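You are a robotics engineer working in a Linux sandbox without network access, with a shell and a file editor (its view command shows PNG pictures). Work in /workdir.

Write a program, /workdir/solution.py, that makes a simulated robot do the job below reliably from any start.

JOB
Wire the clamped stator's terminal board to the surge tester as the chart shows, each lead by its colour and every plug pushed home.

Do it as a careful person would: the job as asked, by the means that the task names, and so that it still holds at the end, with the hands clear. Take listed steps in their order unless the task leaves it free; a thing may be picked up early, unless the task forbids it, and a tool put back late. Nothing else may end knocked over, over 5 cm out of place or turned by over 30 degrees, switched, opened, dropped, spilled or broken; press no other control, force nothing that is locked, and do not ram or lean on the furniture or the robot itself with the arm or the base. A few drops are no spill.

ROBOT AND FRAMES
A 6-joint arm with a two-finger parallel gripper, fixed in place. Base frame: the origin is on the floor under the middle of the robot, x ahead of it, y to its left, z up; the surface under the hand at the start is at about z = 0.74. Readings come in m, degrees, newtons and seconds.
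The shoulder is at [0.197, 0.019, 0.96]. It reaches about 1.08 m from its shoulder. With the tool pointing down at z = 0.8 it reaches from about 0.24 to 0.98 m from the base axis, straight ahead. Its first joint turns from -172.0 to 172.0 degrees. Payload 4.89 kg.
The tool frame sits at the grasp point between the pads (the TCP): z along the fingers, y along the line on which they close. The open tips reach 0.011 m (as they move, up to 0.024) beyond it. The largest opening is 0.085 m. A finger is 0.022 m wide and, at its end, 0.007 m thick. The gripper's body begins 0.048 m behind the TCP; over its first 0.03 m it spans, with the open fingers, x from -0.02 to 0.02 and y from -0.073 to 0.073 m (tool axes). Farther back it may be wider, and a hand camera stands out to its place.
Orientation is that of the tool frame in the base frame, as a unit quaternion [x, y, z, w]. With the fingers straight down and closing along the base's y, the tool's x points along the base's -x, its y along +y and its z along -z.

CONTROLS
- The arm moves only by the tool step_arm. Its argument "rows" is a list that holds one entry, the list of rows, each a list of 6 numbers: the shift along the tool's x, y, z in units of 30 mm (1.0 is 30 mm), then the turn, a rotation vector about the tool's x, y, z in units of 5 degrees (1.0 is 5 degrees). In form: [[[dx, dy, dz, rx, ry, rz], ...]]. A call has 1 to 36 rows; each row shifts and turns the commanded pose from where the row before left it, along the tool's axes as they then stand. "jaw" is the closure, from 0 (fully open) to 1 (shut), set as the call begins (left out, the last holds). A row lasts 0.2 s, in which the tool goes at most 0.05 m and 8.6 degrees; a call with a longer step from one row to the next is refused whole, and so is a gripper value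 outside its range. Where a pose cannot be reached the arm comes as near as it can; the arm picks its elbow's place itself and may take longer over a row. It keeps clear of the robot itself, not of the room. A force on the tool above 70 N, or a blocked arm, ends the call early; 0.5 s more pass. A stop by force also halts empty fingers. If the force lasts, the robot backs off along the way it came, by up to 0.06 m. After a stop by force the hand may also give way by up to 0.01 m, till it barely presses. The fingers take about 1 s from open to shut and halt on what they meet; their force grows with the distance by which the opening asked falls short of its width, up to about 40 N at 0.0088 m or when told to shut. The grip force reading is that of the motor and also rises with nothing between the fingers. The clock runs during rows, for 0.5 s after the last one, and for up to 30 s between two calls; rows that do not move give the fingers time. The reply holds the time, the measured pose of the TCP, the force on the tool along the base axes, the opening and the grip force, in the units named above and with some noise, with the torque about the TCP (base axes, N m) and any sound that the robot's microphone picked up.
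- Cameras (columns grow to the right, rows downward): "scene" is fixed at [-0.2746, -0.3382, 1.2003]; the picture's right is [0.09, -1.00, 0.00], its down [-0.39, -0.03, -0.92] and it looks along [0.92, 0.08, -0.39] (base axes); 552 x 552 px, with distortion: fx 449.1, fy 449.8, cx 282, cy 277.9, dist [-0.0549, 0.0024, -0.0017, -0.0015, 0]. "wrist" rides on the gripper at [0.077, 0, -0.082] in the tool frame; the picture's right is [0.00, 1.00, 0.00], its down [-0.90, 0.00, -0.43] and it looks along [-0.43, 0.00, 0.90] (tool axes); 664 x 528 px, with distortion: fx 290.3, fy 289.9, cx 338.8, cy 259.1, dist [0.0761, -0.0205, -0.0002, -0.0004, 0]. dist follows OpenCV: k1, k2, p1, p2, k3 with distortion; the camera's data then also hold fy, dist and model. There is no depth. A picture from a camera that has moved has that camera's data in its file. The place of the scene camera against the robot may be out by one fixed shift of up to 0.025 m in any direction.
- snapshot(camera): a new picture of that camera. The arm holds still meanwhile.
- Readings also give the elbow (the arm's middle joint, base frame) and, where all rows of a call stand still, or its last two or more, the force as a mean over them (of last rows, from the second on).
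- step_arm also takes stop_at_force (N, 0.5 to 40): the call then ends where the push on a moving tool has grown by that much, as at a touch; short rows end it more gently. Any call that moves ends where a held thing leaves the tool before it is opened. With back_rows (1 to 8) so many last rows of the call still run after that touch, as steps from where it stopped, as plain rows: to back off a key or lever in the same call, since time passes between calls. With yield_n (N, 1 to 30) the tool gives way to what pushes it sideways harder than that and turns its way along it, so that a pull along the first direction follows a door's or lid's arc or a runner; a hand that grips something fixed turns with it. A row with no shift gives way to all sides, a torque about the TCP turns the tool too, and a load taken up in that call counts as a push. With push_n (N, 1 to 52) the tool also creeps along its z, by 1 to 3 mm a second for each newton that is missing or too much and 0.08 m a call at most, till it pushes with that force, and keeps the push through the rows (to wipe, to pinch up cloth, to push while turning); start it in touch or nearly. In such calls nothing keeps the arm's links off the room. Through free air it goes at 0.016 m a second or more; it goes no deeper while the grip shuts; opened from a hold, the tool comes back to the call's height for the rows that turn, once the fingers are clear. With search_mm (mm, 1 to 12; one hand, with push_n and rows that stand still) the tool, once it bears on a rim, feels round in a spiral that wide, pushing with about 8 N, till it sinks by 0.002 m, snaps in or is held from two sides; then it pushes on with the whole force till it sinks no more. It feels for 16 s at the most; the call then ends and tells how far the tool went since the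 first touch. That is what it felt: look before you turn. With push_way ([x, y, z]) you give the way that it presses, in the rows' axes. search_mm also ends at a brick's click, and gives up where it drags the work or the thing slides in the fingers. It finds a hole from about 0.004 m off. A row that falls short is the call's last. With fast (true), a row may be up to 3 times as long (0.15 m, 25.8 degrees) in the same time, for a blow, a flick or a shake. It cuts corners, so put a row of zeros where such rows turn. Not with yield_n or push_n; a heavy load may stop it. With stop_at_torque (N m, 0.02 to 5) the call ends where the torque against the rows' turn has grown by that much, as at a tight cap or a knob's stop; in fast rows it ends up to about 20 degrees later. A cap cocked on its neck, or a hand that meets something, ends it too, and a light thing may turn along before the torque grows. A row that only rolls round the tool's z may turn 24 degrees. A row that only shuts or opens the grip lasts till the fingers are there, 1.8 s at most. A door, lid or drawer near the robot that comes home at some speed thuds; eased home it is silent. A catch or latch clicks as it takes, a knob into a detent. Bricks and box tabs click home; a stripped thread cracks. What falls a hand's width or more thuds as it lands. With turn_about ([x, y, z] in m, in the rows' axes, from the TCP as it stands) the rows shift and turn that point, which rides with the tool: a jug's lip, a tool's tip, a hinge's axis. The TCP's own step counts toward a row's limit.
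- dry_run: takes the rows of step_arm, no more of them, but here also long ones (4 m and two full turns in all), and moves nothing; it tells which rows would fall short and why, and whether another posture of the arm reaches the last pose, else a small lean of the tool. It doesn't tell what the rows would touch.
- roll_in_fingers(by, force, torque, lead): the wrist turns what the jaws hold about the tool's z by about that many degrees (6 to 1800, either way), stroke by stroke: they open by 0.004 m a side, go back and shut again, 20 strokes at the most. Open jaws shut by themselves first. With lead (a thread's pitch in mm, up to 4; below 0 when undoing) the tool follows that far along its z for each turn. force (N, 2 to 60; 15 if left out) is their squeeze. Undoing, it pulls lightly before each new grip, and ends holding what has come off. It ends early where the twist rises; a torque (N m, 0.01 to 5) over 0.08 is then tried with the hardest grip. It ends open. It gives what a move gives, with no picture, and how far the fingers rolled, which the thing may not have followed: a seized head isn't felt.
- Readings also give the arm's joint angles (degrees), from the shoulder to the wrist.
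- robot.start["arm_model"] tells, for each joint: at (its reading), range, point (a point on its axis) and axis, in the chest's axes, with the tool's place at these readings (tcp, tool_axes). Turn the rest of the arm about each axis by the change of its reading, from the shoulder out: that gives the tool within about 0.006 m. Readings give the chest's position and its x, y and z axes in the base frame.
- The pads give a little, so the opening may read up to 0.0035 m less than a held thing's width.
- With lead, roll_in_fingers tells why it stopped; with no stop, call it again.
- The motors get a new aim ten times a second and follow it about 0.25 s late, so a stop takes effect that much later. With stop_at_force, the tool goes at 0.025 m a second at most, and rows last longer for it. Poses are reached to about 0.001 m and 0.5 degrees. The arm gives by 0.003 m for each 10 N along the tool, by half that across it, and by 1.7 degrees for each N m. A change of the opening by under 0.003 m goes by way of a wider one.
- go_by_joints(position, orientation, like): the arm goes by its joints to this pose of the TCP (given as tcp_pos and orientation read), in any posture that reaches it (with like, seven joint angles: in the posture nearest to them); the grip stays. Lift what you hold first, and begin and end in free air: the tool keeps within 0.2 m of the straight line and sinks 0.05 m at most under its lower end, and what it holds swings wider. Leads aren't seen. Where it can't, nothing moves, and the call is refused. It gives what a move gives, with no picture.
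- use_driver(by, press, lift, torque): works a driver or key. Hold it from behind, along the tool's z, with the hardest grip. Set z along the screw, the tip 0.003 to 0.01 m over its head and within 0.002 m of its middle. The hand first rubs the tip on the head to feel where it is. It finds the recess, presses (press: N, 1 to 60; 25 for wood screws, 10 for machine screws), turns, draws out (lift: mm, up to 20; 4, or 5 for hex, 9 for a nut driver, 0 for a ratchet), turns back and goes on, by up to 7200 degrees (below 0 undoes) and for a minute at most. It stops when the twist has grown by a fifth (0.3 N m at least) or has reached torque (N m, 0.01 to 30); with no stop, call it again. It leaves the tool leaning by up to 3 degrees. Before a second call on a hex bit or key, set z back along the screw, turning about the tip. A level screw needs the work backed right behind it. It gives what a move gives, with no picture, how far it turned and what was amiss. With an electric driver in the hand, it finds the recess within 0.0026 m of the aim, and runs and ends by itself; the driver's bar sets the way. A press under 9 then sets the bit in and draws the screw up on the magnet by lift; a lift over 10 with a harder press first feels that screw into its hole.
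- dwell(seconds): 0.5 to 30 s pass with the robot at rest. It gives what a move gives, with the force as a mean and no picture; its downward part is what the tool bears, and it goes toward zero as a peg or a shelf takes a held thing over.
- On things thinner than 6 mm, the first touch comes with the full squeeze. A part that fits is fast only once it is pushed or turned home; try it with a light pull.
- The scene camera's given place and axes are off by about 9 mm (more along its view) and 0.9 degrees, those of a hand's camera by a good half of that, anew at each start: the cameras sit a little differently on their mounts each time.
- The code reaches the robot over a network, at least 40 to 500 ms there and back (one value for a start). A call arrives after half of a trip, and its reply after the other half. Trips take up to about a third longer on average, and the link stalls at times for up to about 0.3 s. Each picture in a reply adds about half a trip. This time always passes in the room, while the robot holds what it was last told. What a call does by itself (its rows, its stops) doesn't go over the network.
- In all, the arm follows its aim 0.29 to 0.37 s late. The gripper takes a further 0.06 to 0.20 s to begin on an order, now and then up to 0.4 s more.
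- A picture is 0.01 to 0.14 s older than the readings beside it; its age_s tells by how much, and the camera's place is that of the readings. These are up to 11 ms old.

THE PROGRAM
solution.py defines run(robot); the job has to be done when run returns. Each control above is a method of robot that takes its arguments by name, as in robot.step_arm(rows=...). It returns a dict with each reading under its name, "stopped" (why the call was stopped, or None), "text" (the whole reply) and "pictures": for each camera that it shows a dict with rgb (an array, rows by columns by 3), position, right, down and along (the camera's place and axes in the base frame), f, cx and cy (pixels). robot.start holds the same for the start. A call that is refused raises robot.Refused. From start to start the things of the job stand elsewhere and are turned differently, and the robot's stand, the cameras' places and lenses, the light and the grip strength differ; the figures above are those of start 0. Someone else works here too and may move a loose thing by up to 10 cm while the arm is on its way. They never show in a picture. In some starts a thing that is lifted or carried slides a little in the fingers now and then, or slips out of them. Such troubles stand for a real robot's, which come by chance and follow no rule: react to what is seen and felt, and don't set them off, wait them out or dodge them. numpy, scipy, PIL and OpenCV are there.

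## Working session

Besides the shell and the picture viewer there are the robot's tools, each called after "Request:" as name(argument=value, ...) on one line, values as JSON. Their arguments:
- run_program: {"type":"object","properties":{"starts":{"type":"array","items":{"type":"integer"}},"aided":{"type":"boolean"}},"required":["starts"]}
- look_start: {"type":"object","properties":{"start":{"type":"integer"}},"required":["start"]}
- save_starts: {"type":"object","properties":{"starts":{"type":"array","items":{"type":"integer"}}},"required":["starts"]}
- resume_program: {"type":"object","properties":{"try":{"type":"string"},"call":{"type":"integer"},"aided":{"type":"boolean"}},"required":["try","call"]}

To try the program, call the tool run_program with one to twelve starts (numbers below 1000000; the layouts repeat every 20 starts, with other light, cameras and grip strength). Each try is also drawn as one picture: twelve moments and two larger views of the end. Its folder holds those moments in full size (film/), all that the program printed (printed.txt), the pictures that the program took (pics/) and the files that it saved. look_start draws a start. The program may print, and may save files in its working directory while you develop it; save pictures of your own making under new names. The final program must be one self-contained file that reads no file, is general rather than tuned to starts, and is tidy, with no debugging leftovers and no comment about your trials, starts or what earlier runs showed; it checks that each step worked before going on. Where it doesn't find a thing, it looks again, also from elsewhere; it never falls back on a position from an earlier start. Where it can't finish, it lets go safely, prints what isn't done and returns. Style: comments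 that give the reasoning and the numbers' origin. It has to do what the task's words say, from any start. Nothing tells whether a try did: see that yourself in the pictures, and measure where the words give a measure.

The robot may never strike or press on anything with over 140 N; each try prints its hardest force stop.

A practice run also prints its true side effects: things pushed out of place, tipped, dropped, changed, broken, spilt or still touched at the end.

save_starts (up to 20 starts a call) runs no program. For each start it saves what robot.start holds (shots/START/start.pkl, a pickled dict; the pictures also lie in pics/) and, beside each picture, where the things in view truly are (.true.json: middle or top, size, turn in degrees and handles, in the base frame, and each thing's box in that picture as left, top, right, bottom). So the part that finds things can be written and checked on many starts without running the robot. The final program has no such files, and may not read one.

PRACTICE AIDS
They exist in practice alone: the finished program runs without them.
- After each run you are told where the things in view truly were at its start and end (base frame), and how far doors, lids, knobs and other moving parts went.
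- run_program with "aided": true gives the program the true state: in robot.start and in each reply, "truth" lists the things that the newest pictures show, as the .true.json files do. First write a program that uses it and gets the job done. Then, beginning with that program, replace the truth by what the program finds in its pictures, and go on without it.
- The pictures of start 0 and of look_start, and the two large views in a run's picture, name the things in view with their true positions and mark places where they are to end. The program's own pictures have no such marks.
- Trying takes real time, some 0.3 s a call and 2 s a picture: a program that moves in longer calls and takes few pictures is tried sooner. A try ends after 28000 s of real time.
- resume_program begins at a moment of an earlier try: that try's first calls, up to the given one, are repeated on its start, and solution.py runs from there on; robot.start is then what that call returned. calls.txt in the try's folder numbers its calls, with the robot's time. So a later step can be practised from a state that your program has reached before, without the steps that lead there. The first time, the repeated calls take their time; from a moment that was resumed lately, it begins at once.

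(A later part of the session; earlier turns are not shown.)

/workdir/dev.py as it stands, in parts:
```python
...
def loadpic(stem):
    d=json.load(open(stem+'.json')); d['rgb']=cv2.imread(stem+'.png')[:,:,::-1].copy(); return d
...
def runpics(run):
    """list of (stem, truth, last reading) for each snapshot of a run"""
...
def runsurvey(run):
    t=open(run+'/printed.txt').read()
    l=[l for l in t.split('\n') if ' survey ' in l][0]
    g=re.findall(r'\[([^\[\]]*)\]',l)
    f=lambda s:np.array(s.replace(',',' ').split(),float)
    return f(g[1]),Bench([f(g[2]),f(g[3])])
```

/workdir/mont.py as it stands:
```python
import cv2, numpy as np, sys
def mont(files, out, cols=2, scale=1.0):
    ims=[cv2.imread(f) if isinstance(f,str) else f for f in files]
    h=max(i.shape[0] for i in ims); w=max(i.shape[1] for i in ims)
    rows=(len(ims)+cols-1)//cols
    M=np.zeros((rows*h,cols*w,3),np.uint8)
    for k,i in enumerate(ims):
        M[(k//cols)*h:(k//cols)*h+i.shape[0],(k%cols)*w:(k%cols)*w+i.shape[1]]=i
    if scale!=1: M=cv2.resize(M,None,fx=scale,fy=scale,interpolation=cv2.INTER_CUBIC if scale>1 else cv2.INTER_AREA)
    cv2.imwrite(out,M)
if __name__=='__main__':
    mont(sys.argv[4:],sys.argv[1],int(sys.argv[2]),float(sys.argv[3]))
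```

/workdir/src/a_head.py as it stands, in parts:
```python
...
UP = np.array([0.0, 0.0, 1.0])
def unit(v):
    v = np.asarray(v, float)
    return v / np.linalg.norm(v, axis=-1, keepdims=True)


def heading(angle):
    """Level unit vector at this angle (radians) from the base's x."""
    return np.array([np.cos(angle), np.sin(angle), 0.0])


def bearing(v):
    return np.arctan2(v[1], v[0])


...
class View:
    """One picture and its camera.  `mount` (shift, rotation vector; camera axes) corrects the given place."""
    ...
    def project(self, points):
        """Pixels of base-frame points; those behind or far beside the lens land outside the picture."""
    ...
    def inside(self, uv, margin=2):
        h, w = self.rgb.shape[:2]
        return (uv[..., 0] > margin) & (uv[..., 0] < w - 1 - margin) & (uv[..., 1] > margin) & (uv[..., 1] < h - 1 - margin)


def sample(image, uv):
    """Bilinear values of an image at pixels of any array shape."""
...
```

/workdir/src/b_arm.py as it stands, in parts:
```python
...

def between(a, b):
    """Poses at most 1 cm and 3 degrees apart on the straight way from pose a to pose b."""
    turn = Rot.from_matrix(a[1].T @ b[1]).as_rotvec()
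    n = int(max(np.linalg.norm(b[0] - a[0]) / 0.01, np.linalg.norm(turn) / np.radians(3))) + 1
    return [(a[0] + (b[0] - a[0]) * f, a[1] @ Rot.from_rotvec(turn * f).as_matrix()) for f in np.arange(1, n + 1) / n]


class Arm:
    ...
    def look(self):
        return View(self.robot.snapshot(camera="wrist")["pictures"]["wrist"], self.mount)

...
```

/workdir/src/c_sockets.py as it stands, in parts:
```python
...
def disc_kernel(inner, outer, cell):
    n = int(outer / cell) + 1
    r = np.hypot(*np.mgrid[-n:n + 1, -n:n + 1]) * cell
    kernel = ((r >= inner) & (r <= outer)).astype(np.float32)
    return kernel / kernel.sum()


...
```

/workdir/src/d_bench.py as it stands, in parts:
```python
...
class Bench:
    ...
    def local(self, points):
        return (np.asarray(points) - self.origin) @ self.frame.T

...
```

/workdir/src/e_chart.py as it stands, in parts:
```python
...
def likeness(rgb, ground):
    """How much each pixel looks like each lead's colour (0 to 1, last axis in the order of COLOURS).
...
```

```bash
cd /workdir && cat > src/f_plugs.py <<'E'

# ---------------------------------------------------------------- plugs

# A plug as measured in close pictures, along its axis from the body's front face.
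PIN, BODY, BOOT, RADIUS, PIN_RADIUS = 0.016, 0.032, 0.010, 0.0075, 0.002


class Plug:
    """Middle of the body's front face and the way the pin points."""

    def __init__(self, colour, face, way, quality=0.0):
        self.colour, self.face, self.way, self.quality = colour, np.array(face, float), unit(way), quality

    def at(self, along):
        return self.face + self.way * along


class TopView:
    """A picture laid out on a level plane in the bench's frame, with each cell's likeness to the leads' colours."""

    CELL = 0.0015

    def __init__(self, view, bench, height, middle, reach):
        self.bench, self.height = bench, height
        steps = np.arange(-reach, reach, self.CELL)
        self.corner = bench.local(middle)[:2] - reach
        u, v = np.meshgrid(self.corner[0] + reach + steps, self.corner[1] + reach + steps, indexing="ij")
        self.points = bench.origin + np.dstack([u, v, np.full_like(u, height)]) @ bench.frame
        uv = view.project(self.points)
        self.rgb = sample(view.rgb, uv)
        self.seen = view.inside(uv) & (sample(view.hand, uv) == 0) & ~bench.hides(view.pos, self.points)
        # The ground's brightness: a median over 6 cm, in which the thin leads do not count.
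        grey = self.rgb.mean(2).astype(np.uint8)
        grey[~self.seen] = np.median(grey[self.seen]) if self.seen.any() else 0
        self.ground = cv2.medianBlur(grey, 41).astype(np.float32) + 1
        self.like = (likeness(self.rgb, self.ground) * self.seen[..., None]).astype(np.float32)

    def read(self, layer, points):
        cells = (self.bench.local(points)[..., :2] - self.corner) / self.CELL
        return sample(np.ascontiguousarray(layer, np.float32), cells[..., ::-1])

    def plugs(self, colour):
        """Rough poses of plugs of this colour that lie in the plane, best first."""
        like = np.ascontiguousarray(self.like[..., COLOURS.index(colour)])
        thick = cv2.filter2D(like, -1, disc_kernel(0, 0.0055, self.CELL))
        around = cv2.filter2D(like, -1, disc_kernel(0.020, 0.025, self.CELL))
        middles = self.points[(thick > 0.55) & (around < 0.45) & (thick > cv2.dilate(thick, np.ones((5, 5))) - 0.12)]
        if len(middles) == 0:
            return []
        middles = middles[::len(middles) // 1500 + 1]
        tint = np.log(self.rgb.astype(np.float32) + 10)
        warm = tint[..., 0] - tint[..., 2]   # the brass pin is warmer than what lies beside it
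        angles = np.radians(np.arange(0, 360, 10))
        ways = np.c_[np.cos(angles), np.sin(angles), 0 * angles]

        def mean(layer, along, across):
            """Mean over spots given in mm from the body's middle, for every middle and every way."""
            a, b = (m.reshape(-1, 1, 1) / 1000 for m in np.meshgrid(along, across))
            return self.read(layer, middles[:, None, None] + a * ways + b * np.cross(UP, ways)).mean(1)

        body = mean(like, (-13, -8, -3, 3, 8, 13), (-4.5, 0, 4.5))
        beside = mean(like, (-12, 0, 12), (-12.5, 12.5))
        ends = mean(like, (-23, 23), (-7, 7))
        tail = mean(like, (-23, -27), (0,)) - mean(like, (37, 40), (0,))
        pin = np.clip(mean(warm, (24, 27, 30), (0,)) - mean(warm, (24, 27, 30), (-6, 6)), -0.1, 0.4)
        score = body - 0.6 * beside - 0.6 * ends + 0.25 * tail + pin
        found = []
        for i in np.argsort(-score.max(1)):
            way = ways[score[i].argmax()]
            if score[i].max() > 0.6 and all(np.linalg.norm(middles[i] - p.at(-BODY / 2)) > 0.014 for p in found):
                found.append(Plug(colour, middles[i] + way * BODY / 2, way, score[i].max()))
        return found


def outline(face, way, eye):
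    """Points on a plug's outline as seen from `eye`, and the outward normals there."""
    def basis(along):
        to_eye = eye - face - way * along
        to_eye -= way * (to_eye @ way)
        return face + way * along, unit(to_eye), np.cross(way, unit(to_eye)), np.linalg.norm(to_eye)

    points, normals = [], []
    for along, radius in [(-s, RADIUS) for s in np.linspace(0.003, BODY - 0.004, 8)] + [(0.008, PIN_RADIUS), (0.011, PIN_RADIUS)]:
        middle, near, side, distance = basis(along)
        k = min(radius / distance, 0.9)
        for s in (-1, 1):
            normals.append(near * k + side * s * np.sqrt(1 - k * k))
            points.append(middle + radius * normals[-1])
    # Rounded rims: (place, which way the end faces, radius of the rim, of its rounding, angles from the middle).
    for along, sense, radius, rounding, angles in ((0, 1, RADIUS, 0.001, (-55, -40, -25, 25, 40, 55)),
                                                   (-BODY, -1, RADIUS, 0.002, (-65, -55, 55, 65)),
                                                   (PIN, 1, 0.0015, 0.0013, (-20, 0, 20))):
        middle, near, side, _ = basis(along - sense * rounding)
        half = 1 if sense * way @ (middle - eye) > 0 else -1
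        for angle in np.radians(angles):
            radial = half * near * np.cos(angle) + side * np.sin(angle)
            spot = middle + (radius - rounding) * radial
            normal = unit(np.cross(np.cross(way, radial), spot - eye))
            normals.append(normal * np.sign(normal @ (radial + sense * way)))
            points.append(spot + rounding * normals[-1])
    return np.array(points), np.array(normals)


def fit_plug(views, guess, doubt, spans=(0.004, 0.0025, 0.0015)):
    """Fit a plug's pose to its edges in the pictures.  `doubt(face, way)` gives further misses that should be zero.

    The quality is the share of outline points that found an edge within 0.5 mm or 0.7 pixels."""
    across = unit(np.cross(guess.way, UP if abs(guess.way[2]) < 0.9 else heading(0)))
    turns = np.array([across, np.cross(guess.way, across)])

    def pose(x):
        return guess.face + x[:3], unit(guess.way + x[3:5] @ turns)

    x = np.zeros(6)   # shift, turn, and the pixels by which blur and shading move every edge outward
    for span in spans:
        seen = []
        for view in views:
            points, normals = outline(*pose(x), view.pos)
            uv = view.project(points)
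            out = view.project(points + 0.001 * normals) - uv
            per_mm = np.linalg.norm(out, axis=1)
            out /= per_mm[:, None] + 1e-9
            steps = np.arange(-1, 1.001, 0.04) * max(span * 1000 * np.median(per_mm), 2.5)
            line = uv[:, None] + out[:, None] * steps[None, :, None]
            smooth = cv2.GaussianBlur(view.rgb.astype(np.float32), (0, 0), 0.7)
            change = sample(smooth, line + 0.5 * out[:, None]) - sample(smooth, line - 0.5 * out[:, None])
            slope = np.linalg.norm(change, axis=2)
            peak = (slope * np.exp(-0.7 * (steps / steps[-1]) ** 2)).argmax(1)
            weight = np.maximum(slope - 0.6 * slope[np.arange(len(peak)), peak][:, None], 0)
            weight *= np.abs(steps[None] - steps[peak][:, None]) < 1.5
            edge = uv + out * ((weight * steps).sum(1) / (weight.sum(1) + 1e-9))[:, None]
            use = view.inside(uv, 4) & (slope[np.arange(len(peak)), peak] > 3)
            seen.append((view, edge, out, use, np.maximum(0.7, 0.5 * per_mm)))

        def edge_misses(x):
            return np.concatenate([(((view.project(outline(*pose(x), view.pos)[0]) - edge) * out).sum(1) + x[5]) * use
                                   for view, edge, out, use, _ in seen])

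        def misses(x):
            m = edge_misses(x) / 0.35
            return np.r_[np.sign(m) * np.sqrt(4 * np.log1p(m * m / 4)), doubt(*pose(x)), x[5] / 0.2]

        x = least_squares(misses, x, x_scale=[0.001] * 3 + [0.03] * 2 + [0.3], max_nfev=12).x
    good = (np.abs(edge_misses(x)) < np.concatenate([s[4] for s in seen])) & np.concatenate([s[3] for s in seen])
    return Plug(guess.colour, *pose(x), good.mean())
E
python3 - <<'E'
import re
p='/workdir/src/d_bench.py'; s=open(p).read()
s+='''
    def hides(self, eye, points):
        """Whether a fixed thing stands between the eye and each point."""
        eye, way = self.local(eye), self.local(points) - self.local(eye)
        way[np.abs(way) < 1e-9] = 1e-9
        hidden = np.zeros(way.shape[:-1], bool)
        for u0, u1, v0, v1, top in self.boxes:
            a, b = ((np.array(corner) - eye) / way for corner in ((u0, v0, -1), (u1, v1, top)))
            hidden |= np.minimum(a, b).max(-1) < np.minimum(np.maximum(a, b).min(-1), 1)
        return hidden
'''
open(p,'w').write(s)
p='/workdir/src/b_arm.py'; s=open(p).read()
s=s.replace('''def between(a, b):''','''def hand_in_picture(view, pose, opening):
    """Mask of the pixels that the fingers and the palm cover."""
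    mask = np.zeros(view.rgb.shape[:2], np.uint8)
    half = opening / 2
    tip = 0.0245 - 0.0135 * (opening / 0.085) ** 2
    # Boxes (x, y from, y to, z from, z to) round the pad, the finger's links and the palm.
    for x, y0, y1, z0, z1 in ((0.012, half - 0.0005, half + 0.009, tip - 0.04, tip + 0.001),
                              (0.011, half + 0.005, half + 0.022, tip - 0.045, tip - 0.012),
                              (0.020, 0.5 * half + 0.003, half + 0.036, -0.07, tip - 0.036),
                              (0.020, -0.001, 0.075, -0.07, -0.046)):
        for s in (-1, 1):
            corners = np.array([(a, s * b, c) for a in (-x, x) for b in np.linspace(y0, y1, 5) for c in np.linspace(z0, z1, 5)])
            uv = view.project(pose[0] + corners @ pose[1].T)
            cv2.fillConvexPoly(mask, cv2.convexHull(uv[uv[:, 0] > -999].astype(np.int32)), 255)
    return mask


def between(a, b):''')
s=s.replace('''        return View(self.robot.snapshot(camera="wrist")["pictures"]["wrist"], self.mount)''','''        view = View(self.robot.snapshot(camera="wrist")["pictures"]["wrist"], self.mount)
        view.hand = hand_in_picture(view, self.pose, self.width)
        return view''')
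open(p,'w').write(s)
E
cat >> dev.py <<'E'
def getview(item,M):
    stem,T,rd=item
    v=View(loadpic(stem),M)
    v.tool=(np.array(rd['tcp_pos']),Rot.from_quat(rd['orientation']).as_matrix())
    v.hand=hand_in_picture(v,v.tool,rd['width']); return v
def trueplugs(T):
    return [(t['name'].split()[0],np.array(t['centre']),t['yaw'],t['tilt']) for t in (T or []) if t['name'].endswith('plug')]
def drawplug(im,v,p,col=(255,0,255),k=1):
    for q in v.project(outline(p.face,p.way,v.pos)[0]):
        cv2.circle(im,tuple(((q+0.5)*k-0.5).round().astype(int)),1,col,-1)
E
cat > t3.py <<'E'
from dev import *
import time
ims=[]
for s in (1,3,14,15,17):
    run=f'runs/006_start{s}'; M,b=runsurvey(run)
    for it,side in zip(runpics(run)[5:],(1,-1)):
        v=getview(it,M); t=time.time()
        top=TopView(v,b,RADIUS,b.at(0.05,0.33*side),0.3); t1=time.time()-t
        im=v.rgb.copy(); im[v.hand>0,0]=120
        for c in COLOURS:
            t=time.time()
            for p in top.plugs(c):
                f=fit_plug([v],p,lambda face,way:[(face[2]-b.table-RADIUS)/0.001,way[2]/0.03])
                drawplug(im,v,f)
                tp=[x for x in trueplugs(it[1]) if x[0]==c]
                e=''
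                if tp:
                    x=min(tp,key=lambda x:np.linalg.norm(x[1]-f.at(-0.013)))
                    e=((f.at(-0.013)-x[1])*1000).round(1), round((np.degrees(bearing(f.way))-x[2]-90+90)%180-90,1)
                print(s,c,round(p.quality,2),round(f.quality,2),e,round(t1,2),round(time.time()-t,2))
        ims.append(im[:,:,::-1])
mont(ims,'v/a.png',3,0.8)
E
python3 t3.py
```

```text
1 red 1.65 1.0 (array([-0.7, -0.8,  0. ]), np.float64(-0.1)) 0.39 0.51
1 red 1.65 1.0 (array([-0.7, -0.7, -0.1]), np.float64(0.3)) 0.39 1.04
1 red 1.46 0.33 (array([ 132.9, -207.5,   -0.7]), np.float64(-84.6)) 0.39 1.91
1 red 1.27 0.61 (array([-6. ,  3.8,  0.9]), np.float64(-1.9)) 0.39 2.67
1 red 1.22 0.45 (array([-9.8,  9.6,  1.3]), np.float64(7.5)) 0.39 3.3
1 red 1.14 0.3 (array([ 145.9, -195.6,   -0.7]), np.float64(-86.0)) 0.39 3.98
1 red 1.12 0.45 (array([ 122.8, -217.4,   -1.1]), np.float64(89.5)) 0.39 4.66
1 red 0.92 0.58 (array([ 2.4, -3.5, -0.5]), np.float64(-4.3)) 0.39 5.3
1 red 0.88 0.48 (array([ 5.7, -6. , -0.7]), np.float64(12.4)) 0.39 5.93
1 red 0.87 0.48 (array([ 161.7, -172.2,   -0.6]), np.float64(-79.6)) 0.39 6.59
1 blue 1.56 0.82 (array([-1.5, -1.1,  0. ]), np.float64(0.1)) 0.39 0.7
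1 blue 1.54 0.85 (array([-2. ,  1.8,  1.1]), np.float64(-1.8)) 0.39 1.35
1 blue 1.28 0.39 (array([-13.7,  11.8,  -1.2]), np.float64(6.6)) 0.39 2.04
1 blue 1.25 0.58 (array([-14.3,  10.9,  -0.3]), np.float64(-7.7)) 0.39 2.79
1 blue 0.96 0.52 (array([-26.5,  21.5,   0.2]), np.float64(2.0)) 0.39 3.6
1 blue 0.93 0.48 (array([-29.3,  23.3,   0.5]), np.float64(5.8)) 0.39 4.61
1 blue 0.8 0.45 (array([ 4.6, -6. ,  0.3]), np.float64(-22.0)) 0.39 5.3
1 blue 0.8 0.39 (array([ 6.8, -7.1, -0.2]), np.float64(16.6)) 0.39 6.73
1 white 1.5 0.88 (array([-0. , -2.7, -0.1]), np.float64(0.8)) 0.39 0.93
1 white 1.49 0.91 (array([-0. , -2.7,  0.1]), np.float64(0.7)) 0.39 1.57
1 white 1.18 0.39 (array([  12.8, -121.3,    1.4]), np.float64(-2.8)) 0.39 2.22
1 white 1.07 0.3 (array([ -29.8, -152.9,    0.3]), np.float64(89.1)) 0.39 2.85
1 white 1.0 0.39 (array([-18.3, -87. ,   0.1]), np.float64(28.7)) 0.39 3.49
1 white 0.98 0.52 (array([   0.5, -184.3,    0.1]), np.float64(-76.3)) 0.39 4.11
1 white 0.91 0.33 (array([  35.6, -137.6,   -0.1]), np.float64(25.9)) 0.39 4.72
1 white 0.91 0.0 (array([-424.5,    3.8,    0.5]), np.float64(-8.0)) 0.39 4.8
1 white 0.9 0.48 (array([   8.8, -111.1,    2.3]), np.float64(16.1)) 0.39 5.44
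1 white 0.89 0.42 (array([-141.1, -194.9,    0.8]), np.float64(-68.3)) 0.39 6.08
1 white 0.87 0.33 (array([ -87.3, -135.2,    1.5]), np.float64(-60.2)) 0.39 6.72
1 white 0.85 0.24 (array([-408.7,  -11.7,    0.6]), np.float64(-29.0)) 0.39 7.29
1 white 0.85 0.7 (array([-8.9, 11.7,  1.6]), np.float64(-3.0)) 0.39 7.92
1 white 0.8 0.64 (array([ 3. , -7.5,  0.1]), np.float64(-0.3)) 0.39 8.51
1 white 0.79 0.64 (array([-142.6, -191.3,    1.5]), np.float64(-74.2)) 0.39 9.03
1 white 0.76 0.55 (array([-11.2,  14.6,   1.4]), np.float64(3.5)) 0.39 9.66
1 white 0.75 0.36 (array([  43.6, -149.9,    0.6]), np.float64(13.2)) 0.39 10.26
1 white 0.73 0.27 (array([ -91.2, -144.4,    1.5]), np.float64(89.9)) 0.39 10.88
1 white 0.72 0.52 (array([ 4.2, -9.3, -0. ]), np.float64(0.7)) 0.39 11.51
1 white 0.66 0.3 (array([-109.1, -162.4,    0.7]), np.float64(74.5)) 0.39 12.14
1 white 0.64 0.3 (array([-131.1, -180.5,    1.7]), np.float64(86.6)) 0.39 12.78
1 white 0.63 0.39 (array([   1.5, -103.4,    1.8]), np.float64(2.6)) 0.39 13.41
1 white 0.6 0.0 (array([-422.4,   22. ,    0.5]), np.float64(-28.0)) 0.39 13.48
1 white 0.6 0.36 (array([  -1.6, -187.7,    0.5]), np.float64(82.6)) 0.39 14.11
1 black 0.72 0.61 (array([337.3, 541.7,  -0.8]), np.float64(28.6)) 0.39 0.68
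1 black 0.71 0.42 (array([555. , 395.4,  -0.1]), np.float64(-70.6)) 0.39 1.32
1 black 0.66 0.7 (array([384.7, 495.6,  -0.7]), np.float64(25.7)) 0.39 1.94
1 black 0.65 0.73 (array([511.5, 354.9,  -2.7]), np.float64(-62.0)) 0.39 2.59
1 black 0.65 0.61 (array([349.4, 529.3,  -1.6]), np.float64(25.4)) 0.39 3.25
1 black 0.63 0.64 (array([392.8, 486. ,  -1. ]), np.float64(23.3)) 0.39 3.88
1 black 0.63 0.48 (array([325. , 552.1,  -1.2]), np.float64(19.9)) 0.39 4.56
1 black 0.62 0.09 (array([612.4, 886.2,  -0.4]), np.float64(28.4)) 0.39 5.11
1 black 0.62 0.61 (array([367.1, 512.4,  -0.9]), np.float64(24.8)) 0.39 5.79
1 yellow 1.65 0.97 (array([-0.2, -0.7, -0.3]), np.float64(-0.4)) 0.32 0.54
1 yellow 1.65 0.97 (array([-0.3, -0.7, -0.2]), np.float64(-0.2)) 0.32 0.99
1 yellow 1.22 0.7 (array([-8.9,  6.4,  1. ]), np.float64(1.5)) 0.32 1.65
1 yellow 0.99 0.67 (array([-11. ,   8.3,   0.1]), np.float64(-4.6)) 0.32 2.3
1 yellow 0.95 0.61 (array([ 3.1, -2.9, -0.2]), np.float64(0.8)) 0.32 3.08
1 yellow 0.9 0.45 (array([ 6.4, -7.1, -1.2]), np.float64(-15.7)) 0.32 3.71
1 green 1.65 1.0  0.32 0.42
1 green 1.65 1.0  0.32 0.9
1 green 0.93 0.76  0.32 1.53
1 green 0.91 0.58  0.32 2.16
1 green 0.75 0.52  0.32 2.82
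1 green 0.65 0.52  0.32 3.43
1 white 0.7 0.15 (array([-687.6, -632.2,    0.5]), np.float64(58.8)) 0.32 0.64
1 black 1.65 1.0 (array([-1.1, -1.5, -1.2]), np.float64(-0.0)) 0.32 0.64
1 black 1.63 0.94 (array([-1.2, -1.1, -1. ]), np.float64(1.1)) 0.32 1.05
1 black 1.1 0.48 (array([214.6, 160. ,  -1.1]), np.float64(33.4)) 0.32 1.68
1 black 1.08 0.52 (array([270.7, 123.7,  -0.4]), np.float64(-54.8)) 0.32 2.37
1 black 1.07 0.33 (array([233.4,  52.4,  -0.5]), np.float64(-41.9)) 0.32 2.99
1 black 1.06 0.52 (array([186. , 189.2,  -2.4]), np.float64(21.6)) 0.32 3.62
1 black 0.99 0.55 (array([261.7, 109.7,  -0.7]), np.float64(-53.6)) 0.32 4.27
1 black 0.94 0.36 (array([234.8,  58. ,  -0.4]), np.float64(-53.3)) 0.32 4.9
1 black 0.93 0.45 (array([-1.4, 10.6, -0.7]), np.float64(-9.4)) 0.32 5.53
1 black 0.92 0.55 (array([239.9,  77.3,  -1. ]), np.float64(-54.8)) 0.32 6.16
1 black 0.88 0.52 (array([-6.4, 18.6,  1.3]), np.float64(-5.2)) 0.32 6.81
1 black 0.83 0.3 (array([226.1,  36.4,  -0.6]), np.float64(-51.6)) 0.32 7.37
1 black 0.83 0.52 (array([179.5, 196.9,  -2.1]), np.float64(18.5)) 0.32 8.0
1 black 0.81 0.52 (array([ -0.4, 117.8,  -1.2]), np.float64(7.8)) 0.32 8.62
1 black 0.81 0.48 (array([251.1,  85.5,  -1. ]), np.float64(-44.2)) 0.32 9.22
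1 black 0.79 0.33 (array([-119. ,  293.8,   -0.7]), np.float64(-44.2)) 0.32 9.85
1 black 0.78 0.48 (array([222. , 154.4,  -0.9]), np.float64(32.8)) 0.32 10.43
1 black 0.78 0.55 (array([  1.6, -10.1,  -0.5]), np.float64(-0.9)) 0.32 11.07
1 black 0.78 0.58 (array([ -1.1, -11.7,  -0.5]), np.float64(-1.1)) 0.32 11.7
1 black 0.73 0.27 (array([-72.5, 344.9,   0.6]), np.float64(-28.6)) 0.32 12.3
1 black 0.73 0.42 (array([-83.7, 328.6,  -0.6]), np.float64(-47.5)) 0.32 12.86
1 black 0.7 0.39 (array([ -6.7, 135.8,  -1.2]), np.float64(32.6)) 0.32 13.49
1 black 0.67 0.3 (array([-99.5, 313. ,  -0.5]), np.float64(-46.9)) 0.32 14.01
1 black 0.67 0.24 (array([279.3, 133.6,  -1. ]), np.float64(-57.6)) 0.32 14.64
1 black 0.64 0.18 (array([-115.4,  301.8,   -0.6]), np.float64(-69.5)) 0.32 15.27
1 black 0.62 0.27 (array([-49.2, 227.2,  -0.2]), np.float64(-1.6)) 0.32 15.91
3 red 1.65 1.0 (array([ 0.2, -0. ,  0.2]), np.float64(0.5)) 0.33 0.47
3 red 1.63 1.0 (array([-0.4, -0.9,  0.1]), np.float64(0.0)) 0.33 0.95
3 red 1.32 0.61 (array([-8.6,  8.2,  0.9]), np.float64(-2.0)) 0.33 1.64
3 red 1.03 0.7 (array([-15.3,  12.7,   0.9]), np.float64(-0.5)) 0.33 2.36
3 red 0.92 0.67 (array([ 2.1, -1.6,  1.6]), np.float64(1.3)) 0.33 3.16
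3 red 0.92 0.61 (array([-23.6,  24.6,   0.4]), np.float64(0.5)) 0.33 3.99
3 red 0.87 0.21 (array([  98.8, -184. ,    0.6]), np.float64(-75.1)) 0.33 4.76
3 blue 1.65 1.0 (array([-0.3, -0. ,  0.4]), np.float64(0.2)) 0.33 0.44
3 blue 1.41 0.82 (array([-0.3,  2. ,  1.2]), np.float64(-0.5)) 0.33 1.08
3 blue 1.25 0.64 (array([-10.4,  11.5,  -0.3]), np.float64(-6.5)) 0.33 1.74
3 blue 1.1 0.48 (array([-11.7,  13. ,   0.3]), np.float64(-7.1)) 0.33 2.37
3 blue 0.84 0.39 (array([ 5.5, -4.8,  0.4]), np.float64(-20.9)) 0.33 3.02
3 blue 0.81 0.39 (array([ 9.5, -6.6,  1.4]), np.float64(20.6)) 0.33 3.66
3 white 1.65 0.97 (array([ 0.9, -0.7, -0.3]), np.float64(0.1)) 0.33 0.68
3 white 1.64 0.91 (array([ 1.2, -0.9, -0.5]), np.float64(-1.3)) 0.33 1.23
3 white 1.24 0.3 (array([  12.7, -245. ,    0.6]), np.float64(20.8)) 0.33 1.83
3 white 1.12 0.15 (array([ -10.8, -261.8,    0.3]), np.float64(-42.4)) 0.33 2.46
3 white 1.02 0.55 (array([ -15.9, -211.4,    1.6]), np.float64(16.0)) 0.33 3.09
3 white 0.93 0.45 (array([-112.9, -312.3,    1.5]), np.float64(-65.3)) 0.33 3.69
3 white 0.89 0.7 (array([-6.1, 13.2,  1.8]), np.float64(-1.1)) 0.33 4.33
3 white 0.87 0.76 (array([-6.9, 17.1,  1.1]), np.float64(0.2)) 0.33 4.92
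3 white 0.81 0.42 (array([ -65.8, -274.8,    1.3]), np.float64(65.1)) 0.33 5.52
3 white 0.81 0.45 (array([-114.4, -325.5,    0.7]), np.float64(-34.5)) 0.33 6.16
3 white 0.79 0.61 (array([  -5. , -225.2,    2.1]), np.float64(17.5)) 0.33 6.58
3 white 0.75 0.33 (array([ -84.8, -289.8,   -0.7]), np.float64(-27.2)) 0.33 7.21
3 white 0.72 0.52 (array([ -27.5, -219.8,    1.6]), np.float64(-66.6)) 0.33 7.77
3 white 0.71 0.33 (array([ -95.7, -298.9,    2.3]), np.float64(87.2)) 0.33 8.41
3 white 0.68 0.42 (array([ -68.2, -262.4,    1.6]), np.float64(-59.6)) 0.33 9.05
3 white 0.63 0.0 (array([-402.1, -137. ,    0.6]), np.float64(-2.0)) 0.33 9.13
3 white 0.61 0.3 (array([ -76. , -269.8,    1.6]), np.float64(-51.6)) 0.33 9.76
3 black 0.86 0.48 (array([322.8, 547.5,   1. ]), np.float64(-11.7)) 0.33 0.82
3 black 0.82 0.7 (array([331. , 542.1,   1.3]), np.float64(-11.4)) 0.33 1.53
3 black 0.78 0.52 (array([387.2, 484.8,   0.7]), np.float64(-7.5)) 0.33 2.16
3 black 0.76 0.61 (array([363.1, 508.4,  -0. ]), np.float64(-13.5)) 0.33 2.99
3 black 0.76 0.58 (array([377.3, 495.1,   0.5]), np.float64(-13.2)) 0.33 3.62
3 black 0.75 0.58 (array([346.2, 526. ,   0.3]), np.float64(-16.3)) 0.33 4.24
3 black 0.72 0.55 (array([394.1, 469.2,   0.3]), np.float64(-13.1)) 0.33 4.87
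3 black 0.68 0.58 (array([591.7, 420.8,   0.5]), np.float64(-10.8)) 0.33 5.49
3 yellow 1.65 1.0 (array([ 0.2, -0.5, -0.1]), np.float64(0.2)) 0.31 0.53
3 yellow 1.65 1.0 (array([ 0.3, -0.8, -0.2]), np.float64(0.2)) 0.31 1.04
3 yellow 1.2 0.55 (array([-9.5,  7.5,  0.5]), np.float64(-0.4)) 0.31 1.67
3 yellow 1.09 0.58 (array([-9.5,  7.4,  0.4]), np.float64(1.4)) 0.31 2.39
3 yellow 0.94 0.73 (array([ 2.6, -2.4,  0.5]), np.float64(-0.5)) 0.31 3.06
3 yellow 0.9 0.58 (array([ 4.7, -4.4, -0.6]), np.float64(-1.3)) 0.31 3.73
3 green 1.53 1.0  0.31 0.4
3 green 1.51 1.0  0.31 0.77
3 green 0.87 0.64  0.31 1.28
3 green 0.76 0.64  0.31 1.81
3 green 0.76 0.42  0.31 2.47
3 black 1.64 1.0 (array([-0.2, -1.1,  0.2]), np.float64(-0.1)) 0.31 0.72
3 black 1.63 1.0 (array([-0.5, -0.8,  0.1]), np.float64(0.3)) 0.31 1.1
3 black 1.13 0.48 (array([263.2, 124.6,   0.4]), np.float64(86.2)) 0.31 1.75
3 black 1.1 0.61 (array([208.1, 160.9,  -0.1]), np.float64(-8.6)) 0.31 2.44
3 black 1.07 0.45 (array([176.7, 191.5,   0.1]), np.float64(-22.1)) 0.31 3.14
3 black 1.06 0.39 (array([209.7,  28.6,   0.8]), np.float64(-78.4)) 0.31 4.0
3 black 0.98 0.55 (array([258.3, 109.3,  -0.1]), np.float64(-88.1)) 0.31 4.68
3 black 0.96 0.64 (array([223.4,  62.9,   0.2]), np.float64(-84.3)) 0.31 5.35
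3 black 0.93 0.42 (array([196.9, 168.1,   0. ]), np.float64(-12.2)) 0.31 6.0
3 black 0.92 0.76 (array([230.6,  76.9,   0.7]), np.float64(89.1)) 0.31 6.58
3 black 0.91 0.67 (array([212.2,  35.6,   0.4]), np.float64(-77.3)) 0.31 7.21
3 black 0.9 0.27 (array([206.8,   9.6,   0.7]), np.float64(85.7)) 0.31 7.81
3 black 0.89 0.45 (array([-20. ,  14.5,   1.4]), np.float64(-8.0)) 0.31 8.44
3 black 0.85 0.55 (array([168.2, 200.5,   0.2]), np.float64(-21.2)) 0.31 9.09
3 black 0.84 0.76 (array([239.7,  88. ,  -1. ]), np.float64(82.6)) 0.31 9.73
3 black 0.84 0.45 (array([-21.6,  15.2,   1.3]), np.float64(-7.2)) 0.31 10.45
3 black 0.83 0.7 (array([215.4, 154.7,   1.2]), np.float64(-0.5)) 0.31 11.03
3 black 0.78 0.48 (array([ 7.1, -6. ,  0.8]), np.float64(-1.8)) 0.31 11.92
3 black 0.78 0.42 (array([ 8.9, -7.4,  0.8]), np.float64(-5.3)) 0.31 12.83
3 black 0.71 0.39 (array([-59.1,  41.8,  -0.2]), np.float64(-10.0)) 0.31 13.94
3 black 0.69 0.45 (array([167.7, 191.5,   0.8]), np.float64(-23.2)) 0.31 14.61
3 black 0.69 0.45 (array([ 81.1, 291.3,   0.4]), np.float64(-11.5)) 0.31 15.27
3 black 0.65 0.39 (array([182.3, 180.9,   0.3]), np.float64(-21.6)) 0.31 15.85
3 black 0.65 0.45 (array([197.2,   0.2,   0.2]), np.float64(71.7)) 0.31 16.52
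3 black 0.63 0.33 (array([123.3, 244. ,   0.4]), np.float64(-20.1)) 0.31 17.15
3 black 0.62 0.52 (array([ 68.6, 301.2,   0.5]), np.float64(-1.5)) 0.31 17.73
3 black 0.62 0.58 (array([-59.2,  38.2,   0.6]), np.float64(-2.7)) 0.31 18.65
3 black 0.6 0.3 (array([185.7, -11.3,   1.6]), np.float64(68.6)) 0.31 19.29
14 red 1.61 1.0 (array([ 1.2, -0.7, -0.7]), np.float64(0.1)) 0.32 0.58
14 red 1.51 0.48 (array([223. , -72.2,  -0.8]), np.float64(81.9)) 0.32 1.42
14 red 1.42 1.0 (array([1.6, 0.2, 0.1]), np.float64(0.1)) 0.32 1.96
14 red 1.26 0.45 (array([217.5, -51.4,   0.3]), np.float64(-87.0)) 0.32 2.74
14 red 1.25 0.73 (array([-8.3, -0.7,  0.7]), np.float64(1.8)) 0.32 4.15
14 red 0.98 0.61 (array([-20. ,  -1.2,   0.7]), np.float64(-1.0)) 0.32 5.42
14 red 0.94 0.45 (array([ 8.5, -1.1, -1.4]), np.float64(-12.4)) 0.32 6.35
14 blue 1.6 1.0 (array([ 0.4, -0.6,  0.3]), np.float64(-0.7)) 0.32 0.86
14 blue 1.55 0.97 (array([ 0.8, -1. ,  0.2]), np.float64(0.5)) 0.32 1.91
14 blue 1.16 0.61 (array([-18.9,   4.6,   2.1]), np.float64(-6.6)) 0.32 3.27
14 blue 1.16 0.67 (array([-17.8,   3.9,   1.4]), np.float64(-0.6)) 0.32 4.56
14 blue 1.01 0.52 (array([-180. ,   49. ,   -0.9]), np.float64(-7.0)) 0.32 5.87
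14 blue 0.76 0.58 (array([ 9.7, -2.6, -0.4]), np.float64(-22.0)) 0.32 7.22
14 blue 0.74 0.45 (array([10.1, -4.8,  1.6]), np.float64(-28.6)) 0.32 8.2
14 white 1.39 0.97 (array([2.2, 0. , 0. ]), np.float64(-0.1)) 0.32 0.99
14 white 1.28 0.97 (array([ 1.9, -0.1,  0.1]), np.float64(0.3)) 0.32 1.75
14 white 1.24 0.45 (array([ 197.1, -203.7,    0.3]), np.float64(43.1)) 0.32 2.46
14 white 1.04 0.42 (array([ 168.1, -154. ,    0.5]), np.float64(-33.3)) 0.32 3.57
14 white 1.02 0.39 (array([ 197.6, -160.9,   -0.3]), np.float64(55.4)) 0.32 4.53
14 white 0.98 0.24 (array([ 145.7, -327.5,    0.1]), np.float64(81.9)) 0.32 5.2
14 white 0.98 0.33 (array([ 133.9, -302.8,    1.7]), np.float64(69.7)) 0.32 5.86
14 white 0.97 0.79 (array([-8.1, -7.4,  1.1]), np.float64(-0.7)) 0.32 6.5
14 white 0.95 0.58 (array([ 144.6, -154.7,    2.3]), np.float64(-35.8)) 0.32 7.02
14 white 0.92 0.42 (array([ 133.5, -156.1,    0.5]), np.float64(-28.9)) 0.32 7.66
14 white 0.9 0.7 (array([-13. , -11.5,   2.5]), np.float64(-0.3)) 0.32 8.47
14 white 0.88 0.48 (array([ 130.9, -248.6,    1.1]), np.float64(56.2)) 0.32 9.38
14 white 0.82 0.58 (array([ 196.4, -185.7,    0. ]), np.float64(60.0)) 0.32 10.02
14 white 0.74 0.36 (array([ 171.1, -207.4,    1.3]), np.float64(10.7)) 0.32 10.84
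14 white 0.74 0.3 (array([ 136.3, -277.4,    0.1]), np.float64(19.2)) 0.32 11.6
14 white 0.72 0.27 (array([ 143.5, -294.3,    1. ]), np.float64(-45.5)) 0.32 12.27
14 white 0.7 0.58 (array([ 124.9, -160.9,    0.9]), np.float64(61.5)) 0.32 12.93
14 white 0.64 0.21 (array([ 191.4, -148.7,    0.8]), np.float64(-19.6)) 0.32 13.58
14 white 0.62 0.3 (array([ 143.5, -256.2,    0.7]), np.float64(33.3)) 0.32 14.22
14 black 0.82 0.7 (array([  1.1, 590.6,  -0.5]), np.float64(32.4)) 0.32 0.62
14 black 0.81 0.61 (array([-50.5, 591.3,   0.3]), np.float64(30.4)) 0.32 1.21
14 black 0.72 0.61 (array([-63.2, 593. ,  -0.7]), np.float64(33.7)) 0.32 1.83
14 black 0.67 0.58 (array([-24.4, 593.1,  -0.5]), np.float64(35.9)) 0.32 2.42
14 black 0.64 0.48 (array([ 17.2, 588.6,  -0.4]), np.float64(26.3)) 0.32 3.04
14 yellow 1.64 1.0 (array([ 1.9, -0.1,  0.6]), np.float64(-0.5)) 0.31 0.4
14 yellow 1.61 0.94 (array([1.9, 0.1, 0.2]), np.float64(-1.1)) 0.31 0.9
14 yellow 1.24 0.36 (array([-13.4,  -1. ,   0.2]), np.float64(-9.5)) 0.31 1.54
14 yellow 1.03 0.67 (array([-18.3,   2.7,   0.4]), np.float64(-0.1)) 0.31 2.18
14 yellow 0.89 0.58 (array([ 9.8, -0.4, -0.9]), np.float64(9.1)) 0.31 2.81
14 yellow 0.87 0.48 (array([10.9, -0.7, -1. ]), np.float64(7.3)) 0.31 3.44
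14 green 1.57 1.0  0.31 0.38
14 green 1.52 1.0  0.31 0.79
14 green 0.86 0.64  0.31 1.34
14 green 0.83 0.48  0.31 1.94
14 green 0.72 0.55  0.31 2.57
14 white 1.02 0.21 (array([-301.8, -711.6,    0.8]), np.float64(40.2)) 0.31 0.67
14 white 0.96 0.36 (array([-304. , -849. ,    0.9]), np.float64(52.0)) 0.31 1.21
14 white 0.87 0.27 (array([-302.4, -731.2,    0.6]), np.float64(58.9)) 0.31 1.84
14 white 0.81 0.42 (array([-303.9, -839.6,    0.8]), np.float64(55.0)) 0.31 2.31
14 black 1.5 1.0 (array([ 0.5, -0.7, -1. ]), np.float64(0.1)) 0.31 0.59
14 black 1.45 1.0 (array([-0. , -1. , -0.9]), np.float64(0.5)) 0.31 1.01
14 black 1.16 0.33 (array([-231.8,   76.1,    0.3]), np.float64(-58.8)) 0.31 1.47
14 black 1.14 0.42 (array([-231. ,  124.3,    0. ]), np.float64(-56.0)) 0.31 1.98
14 black 1.13 0.33 (array([209.1, 139.3,  -0.9]), np.float64(-17.2)) 0.31 2.61
14 black 1.12 0.55 (array([ 93.4, 237.2,  -0.9]), np.float64(37.6)) 0.31 3.24
14 black 1.11 0.58 (array([171.1, 250.8,  -1.1]), np.float64(-44.4)) 0.31 3.82
14 black 1.09 0.48 (array([ 63.2, 235.5,  -0.3]), np.float64(34.9)) 0.31 4.45
14 black 1.04 0.33 (array([-231.6,   89.6,   -0.2]), np.float64(-58.1)) 0.31 4.82
14 black 0.99 0.55 (array([178.1, 236.7,  -1. ]), np.float64(-46.2)) 0.31 5.45
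14 black 0.97 0.33 (array([200. , 154.4,  -1.1]), np.float64(-14.1)) 0.31 6.08
14 black 0.96 0.33 (array([-231.4,  108.8,   -0.3]), np.float64(-57.7)) 0.31 6.49
14 black 0.94 0.58 (array([184. , 183.4,  -0.9]), np.float64(-42.2)) 0.31 7.09
14 black 0.92 0.73 (array([190. , 173.7,  -2.1]), np.float64(-25.3)) 0.31 7.72
14 black 0.91 0.39 (array([ 50.6, 237. ,  -0.8]), np.float64(24.6)) 0.31 8.41
14 black 0.88 0.76 (array([179.6, 208.9,  -1.3]), np.float64(-53.8)) 0.31 9.04
14 black 0.85 0.67 (array([-15.1,  10.5,   1.4]), np.float64(-0.3)) 0.31 9.67
14 black 0.83 0.58 (array([-14.8,   9.3,   0.5]), np.float64(-0.3)) 0.31 10.3
14 black 0.79 0.52 (array([-24.8, 240.1,  -0.5]), np.float64(36.0)) 0.31 10.79
14 black 0.78 0.73 (array([115.2, 237.6,   1. ]), np.float64(45.8)) 0.31 11.39
14 black 0.74 0.58 (array([ 9.5, -6.8, -0.1]), np.float64(-2.1)) 0.31 12.02
14 black 0.74 0.52 (array([ 8.8, -6.9,  0. ]), np.float64(-0.1)) 0.31 12.63
14 black 0.73 0.18 (array([-162.2,  253.4,   -0.3]), np.float64(56.7)) 0.31 13.16
14 black 0.61 0.36 (array([-82.2,  49.6,   0.2]), np.float64(-3.2)) 0.31 13.79
15 red 1.65 0.85 (array([-0.3,  1.5,  0.9]), np.float64(-1.9)) 0.32 0.6
15 red 1.65 1.0 (array([ 0.8, -0.4,  0. ]), np.float64(0.3)) 0.32 0.9
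15 red 1.15 0.7 (array([-6.2,  5.8,  1. ]), np.float64(-4.1)) 0.32 1.53
15 red 1.07 0.64 (array([-6.8,  7.2,  1.5]), np.float64(-5.3)) 0.32 2.16
15 red 0.94 0.76 (array([ 3.2, -1.5,  0.6]), np.float64(4.7)) 0.32 2.86
15 red 0.92 0.79 (array([ 2.4, -1.8, -0.5]), np.float64(-0.8)) 0.32 3.59
15 blue 1.65 0.67 (array([-0.8,  1.6,  0.8]), np.float64(-2.6)) 0.32 0.74
15 blue 1.61 0.67 (array([-0.8,  2.2,  0.8]), np.float64(-2.9)) 0.32 1.43
15 blue 1.28 0.76 (array([-8.7,  9.7,  1.4]), np.float64(0.3)) 0.32 2.06
15 blue 1.23 0.39 (array([-17.3,  14.6,   0.3]), np.float64(-8.7)) 0.32 2.7
15 blue 0.95 0.42 (array([-27.7,  22.4,  -0.1]), np.float64(4.9)) 0.32 3.3
15 blue 0.94 0.42 (array([-28. ,  22.7,   0.3]), np.float64(2.1)) 0.32 3.93
15 blue 0.85 0.52 (array([ 6.1, -4.7,  0.2]), np.float64(-21.5)) 0.32 4.56
15 blue 0.79 0.48 (array([ 6.8, -5.1, -0.4]), np.float64(-22.4)) 0.32 5.2
15 white 1.45 1.0 (array([ 1.7, -1.9, -0. ]), np.float64(0.8)) 0.32 0.49
15 white 1.44 0.88 (array([ 1.8, -1.3, -0. ]), np.float64(0.3)) 0.32 1.04
15 white 1.24 0.52 (array([ -46.2, -118.8,    2.3]), np.float64(-12.2)) 0.32 1.67
15 white 1.09 0.61 (array([ -38.9, -128.6,    2.4]), np.float64(-7.5)) 0.32 2.15
15 white 0.89 0.33 (array([ -21.3, -148.3,   -0.1]), np.float64(-19.9)) 0.32 2.78
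15 white 0.88 0.82 (array([-12.6,  10.4,   1.5]), np.float64(-1.5)) 0.32 3.33
15 white 0.87 0.7 (array([-11.6,  10.4,   0.9]), np.float64(-0.5)) 0.32 3.94
15 white 0.82 0.61 (array([ -53.5, -109.6,    1.8]), np.float64(-10.4)) 0.32 4.6
15 white 0.82 0.33 (array([   0.9, -174.9,    0.3]), np.float64(-8.8)) 0.32 5.12
15 white 0.77 0.39 (array([ -16.8, -153.7,   -0.2]), np.float64(-5.7)) 0.32 5.75
15 white 0.77 0.52 (array([ 8.1, -7.4,  0.2]), np.float64(1.6)) 0.32 6.38
15 white 0.75 0.33 (array([10.7, -6.9,  0.3]), np.float64(12.8)) 0.32 7.02
15 black 0.96 0.55 (array([429. , 419.2,   0.8]), np.float64(-25.7)) 0.32 0.65
15 black 0.81 0.64 (array([472.1, 373. ,   0.1]), np.float64(-21.3)) 0.32 1.31
15 black 0.73 0.67 (array([460.5, 383.8,  -0.2]), np.float64(-25.4)) 0.32 1.96
15 black 0.71 0.67 (array([439.6, 407. ,  -0.3]), np.float64(-23.7)) 0.32 2.6
15 black 0.61 0.61 (array([481.2, 366. ,   0.5]), np.float64(-23.8)) 0.32 3.23
15 yellow 1.65 1.0 (array([ 1.3, -0.4,  0.4]), np.float64(0.6)) 0.31 0.36
15 yellow 1.56 0.97 (array([ 0.9, -0.4,  0.6]), np.float64(-0.1)) 0.31 0.8
15 yellow 1.21 0.61 (array([-7.8, 18.4,  0.8]), np.float64(-6.9)) 0.31 1.43
15 yellow 1.14 0.7 (array([-4.7, 15.7,  0.4]), np.float64(-0.1)) 0.31 1.94
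15 yellow 0.95 0.42 (array([ 2.7, -6.7, -0.9]), np.float64(15.1)) 0.31 2.56
15 yellow 0.94 0.7 (array([-20.3,  66.2,  -0. ]), np.float64(4.6)) 0.31 3.19
15 green 1.6 1.0  0.31 0.42
15 green 1.58 1.0  0.31 0.79
15 green 0.91 0.58  0.31 1.42
15 green 0.86 0.61  0.31 2.03
15 green 0.76 0.48  0.31 2.66
15 white 0.64 0.3 (array([-740.8, -121.7,    0.7]), np.float64(86.8)) 0.31 0.65
15 black 1.64 0.88 (array([1.2, 0.3, 1. ]), np.float64(-0.3)) 0.31 0.6
15 black 1.62 0.91 (array([1. , 0.2, 0.8]), np.float64(0.4)) 0.31 1.08
15 black 1.12 0.48 (array([349.9,  14.7,  -0.1]), np.float64(75.5)) 0.31 1.71
15 black 1.1 0.48 (array([283.9,  58.3,  -0.4]), np.float64(-23.5)) 0.31 2.34
15 black 1.09 0.18 (array([303.2, -74.4,   0.9]), np.float64(86.2)) 0.31 2.97
15 black 1.06 0.48 (array([262.3,  79.8,  -0.2]), np.float64(-26.9)) 0.31 3.61
15 black 1.04 0.64 (array([-9. ,  3.9,  0.2]), np.float64(-1.7)) 0.31 4.17
15 black 1.04 0.64 (array([-7.6,  2.7, -0.9]), np.float64(-1.4)) 0.31 4.8
15 black 1.0 0.21 (array([299.9, -87.1,   0.3]), np.float64(70.5)) 0.31 5.41
15 black 0.99 0.33 (array([-88.1, 174.7,  -0.6]), np.float64(80.7)) 0.31 5.94
15 black 0.99 0.52 (array([342.5,  -1.5,  -0.9]), np.float64(67.2)) 0.31 6.57
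15 black 0.98 0.33 (array([-52. , 207.6,   0.7]), np.float64(53.3)) 0.31 7.15
15 black 0.98 0.45 (array([271.4,  69.4,  -0.1]), np.float64(-22.5)) 0.31 7.78
15 black 0.95 0.33 (array([-44.1, 216.7,   1.1]), np.float64(57.3)) 0.31 8.41
15 black 0.95 0.67 (array([308.8, -49.1,  -0.6]), np.float64(85.6)) 0.31 9.05
15 black 0.9 0.61 (array([317. , -35.5,  -0.8]), np.float64(72.6)) 0.31 9.68
15 black 0.86 0.33 (array([-77.9, 185.5,   0.4]), np.float64(64.8)) 0.31 10.11
15 black 0.84 0.27 (array([-63.9, 197.1,   0.8]), np.float64(51.4)) 0.31 10.74
15 black 0.84 0.58 (array([324.8, -23.5,  -0.9]), np.float64(68.4)) 0.31 11.36
15 black 0.82 0.52 (array([297.9,  47.2,   0.4]), np.float64(-12.9)) 0.31 11.99
15 black 0.7 0.12 (array([ 292.4, -103.8,    0.4]), np.float64(69.4)) 0.31 12.62
15 black 0.66 0.55 (array([-29.1,  11.2,   0.2]), np.float64(4.5)) 0.31 13.25
17 red 1.65 0.97 (array([-0.6,  0.2, -0.2]), np.float64(-0.9)) 0.31 0.47
17 red 1.65 1.0 (array([-0.7,  0.4, -0.1]), np.float64(-0.2)) 0.31 0.84
17 red 1.24 0.7 (array([-0.5, 11.3,  1.1]), np.float64(-3.9)) 0.31 1.47
17 red 0.95 0.45 (array([ 0.3, -6. , -2.8]), np.float64(-11.3)) 0.31 2.1
17 red 0.92 0.55 (array([ 1.2, 15.3,  0.6]), np.float64(8.6)) 0.31 2.76
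17 red 0.88 0.82 (array([-0.6, -1.9, -0.6]), np.float64(1.0)) 0.31 3.4
17 blue 1.65 1.0 (array([-0.8,  0.7, -0.1]), np.float64(-0.1)) 0.31 0.48
17 blue 1.64 0.91 (array([-0.8,  1.3, -0.1]), np.float64(1.0)) 0.31 1.06
17 blue 1.19 0.64 (array([ 1.9, 21.4, -0. ]), np.float64(4.0)) 0.31 1.67
17 blue 1.17 0.52 (array([ 4.1, 24.8,  1.2]), np.float64(8.0)) 0.31 2.3
17 blue 0.71 0.58 (array([ -2.4, -10.5,   0.4]), np.float64(2.6)) 0.31 2.93
17 white 1.64 1.0 (array([-0.8, -0.6, -0.1]), np.float64(-0.5)) 0.31 0.48
17 white 1.62 0.97 (array([-1.1, -0.7, -0.1]), np.float64(-0.5)) 0.31 0.96
17 white 0.81 0.42 (array([-1.9,  9.5,  0.8]), np.float64(9.4)) 0.31 1.66
17 white 0.75 0.7 (array([-0.9, -8.1,  0.1]), np.float64(-1.2)) 0.31 2.4
17 white 0.73 0.61 (array([-0.5, -8.8,  0. ]), np.float64(-1.5)) 0.31 3.21
17 white 0.65 0.58 (array([-2.9, 22.6,  0.6]), np.float64(5.1)) 0.31 4.03
17 black 0.76 0.82 (array([576. , 192.9,   0.5]), np.float64(7.6)) 0.31 0.76
17 black 0.75 0.76 (array([574.7, 112.4,   0.3]), np.float64(3.2)) 0.31 1.58
17 black 0.73 0.64 (array([575.3, 203.2,   0.3]), np.float64(10.3)) 0.31 2.19
17 black 0.67 0.7 (array([574.9, 128.6,   0. ]), np.float64(7.0)) 0.31 3.0
17 black 0.65 0.7 (array([575.6, 172.2,   0.3]), np.float64(8.1)) 0.31 3.71
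17 black 0.63 0.55 (array([573.1, 145.9,   0.5]), np.float64(-6.9)) 0.31 4.51
```

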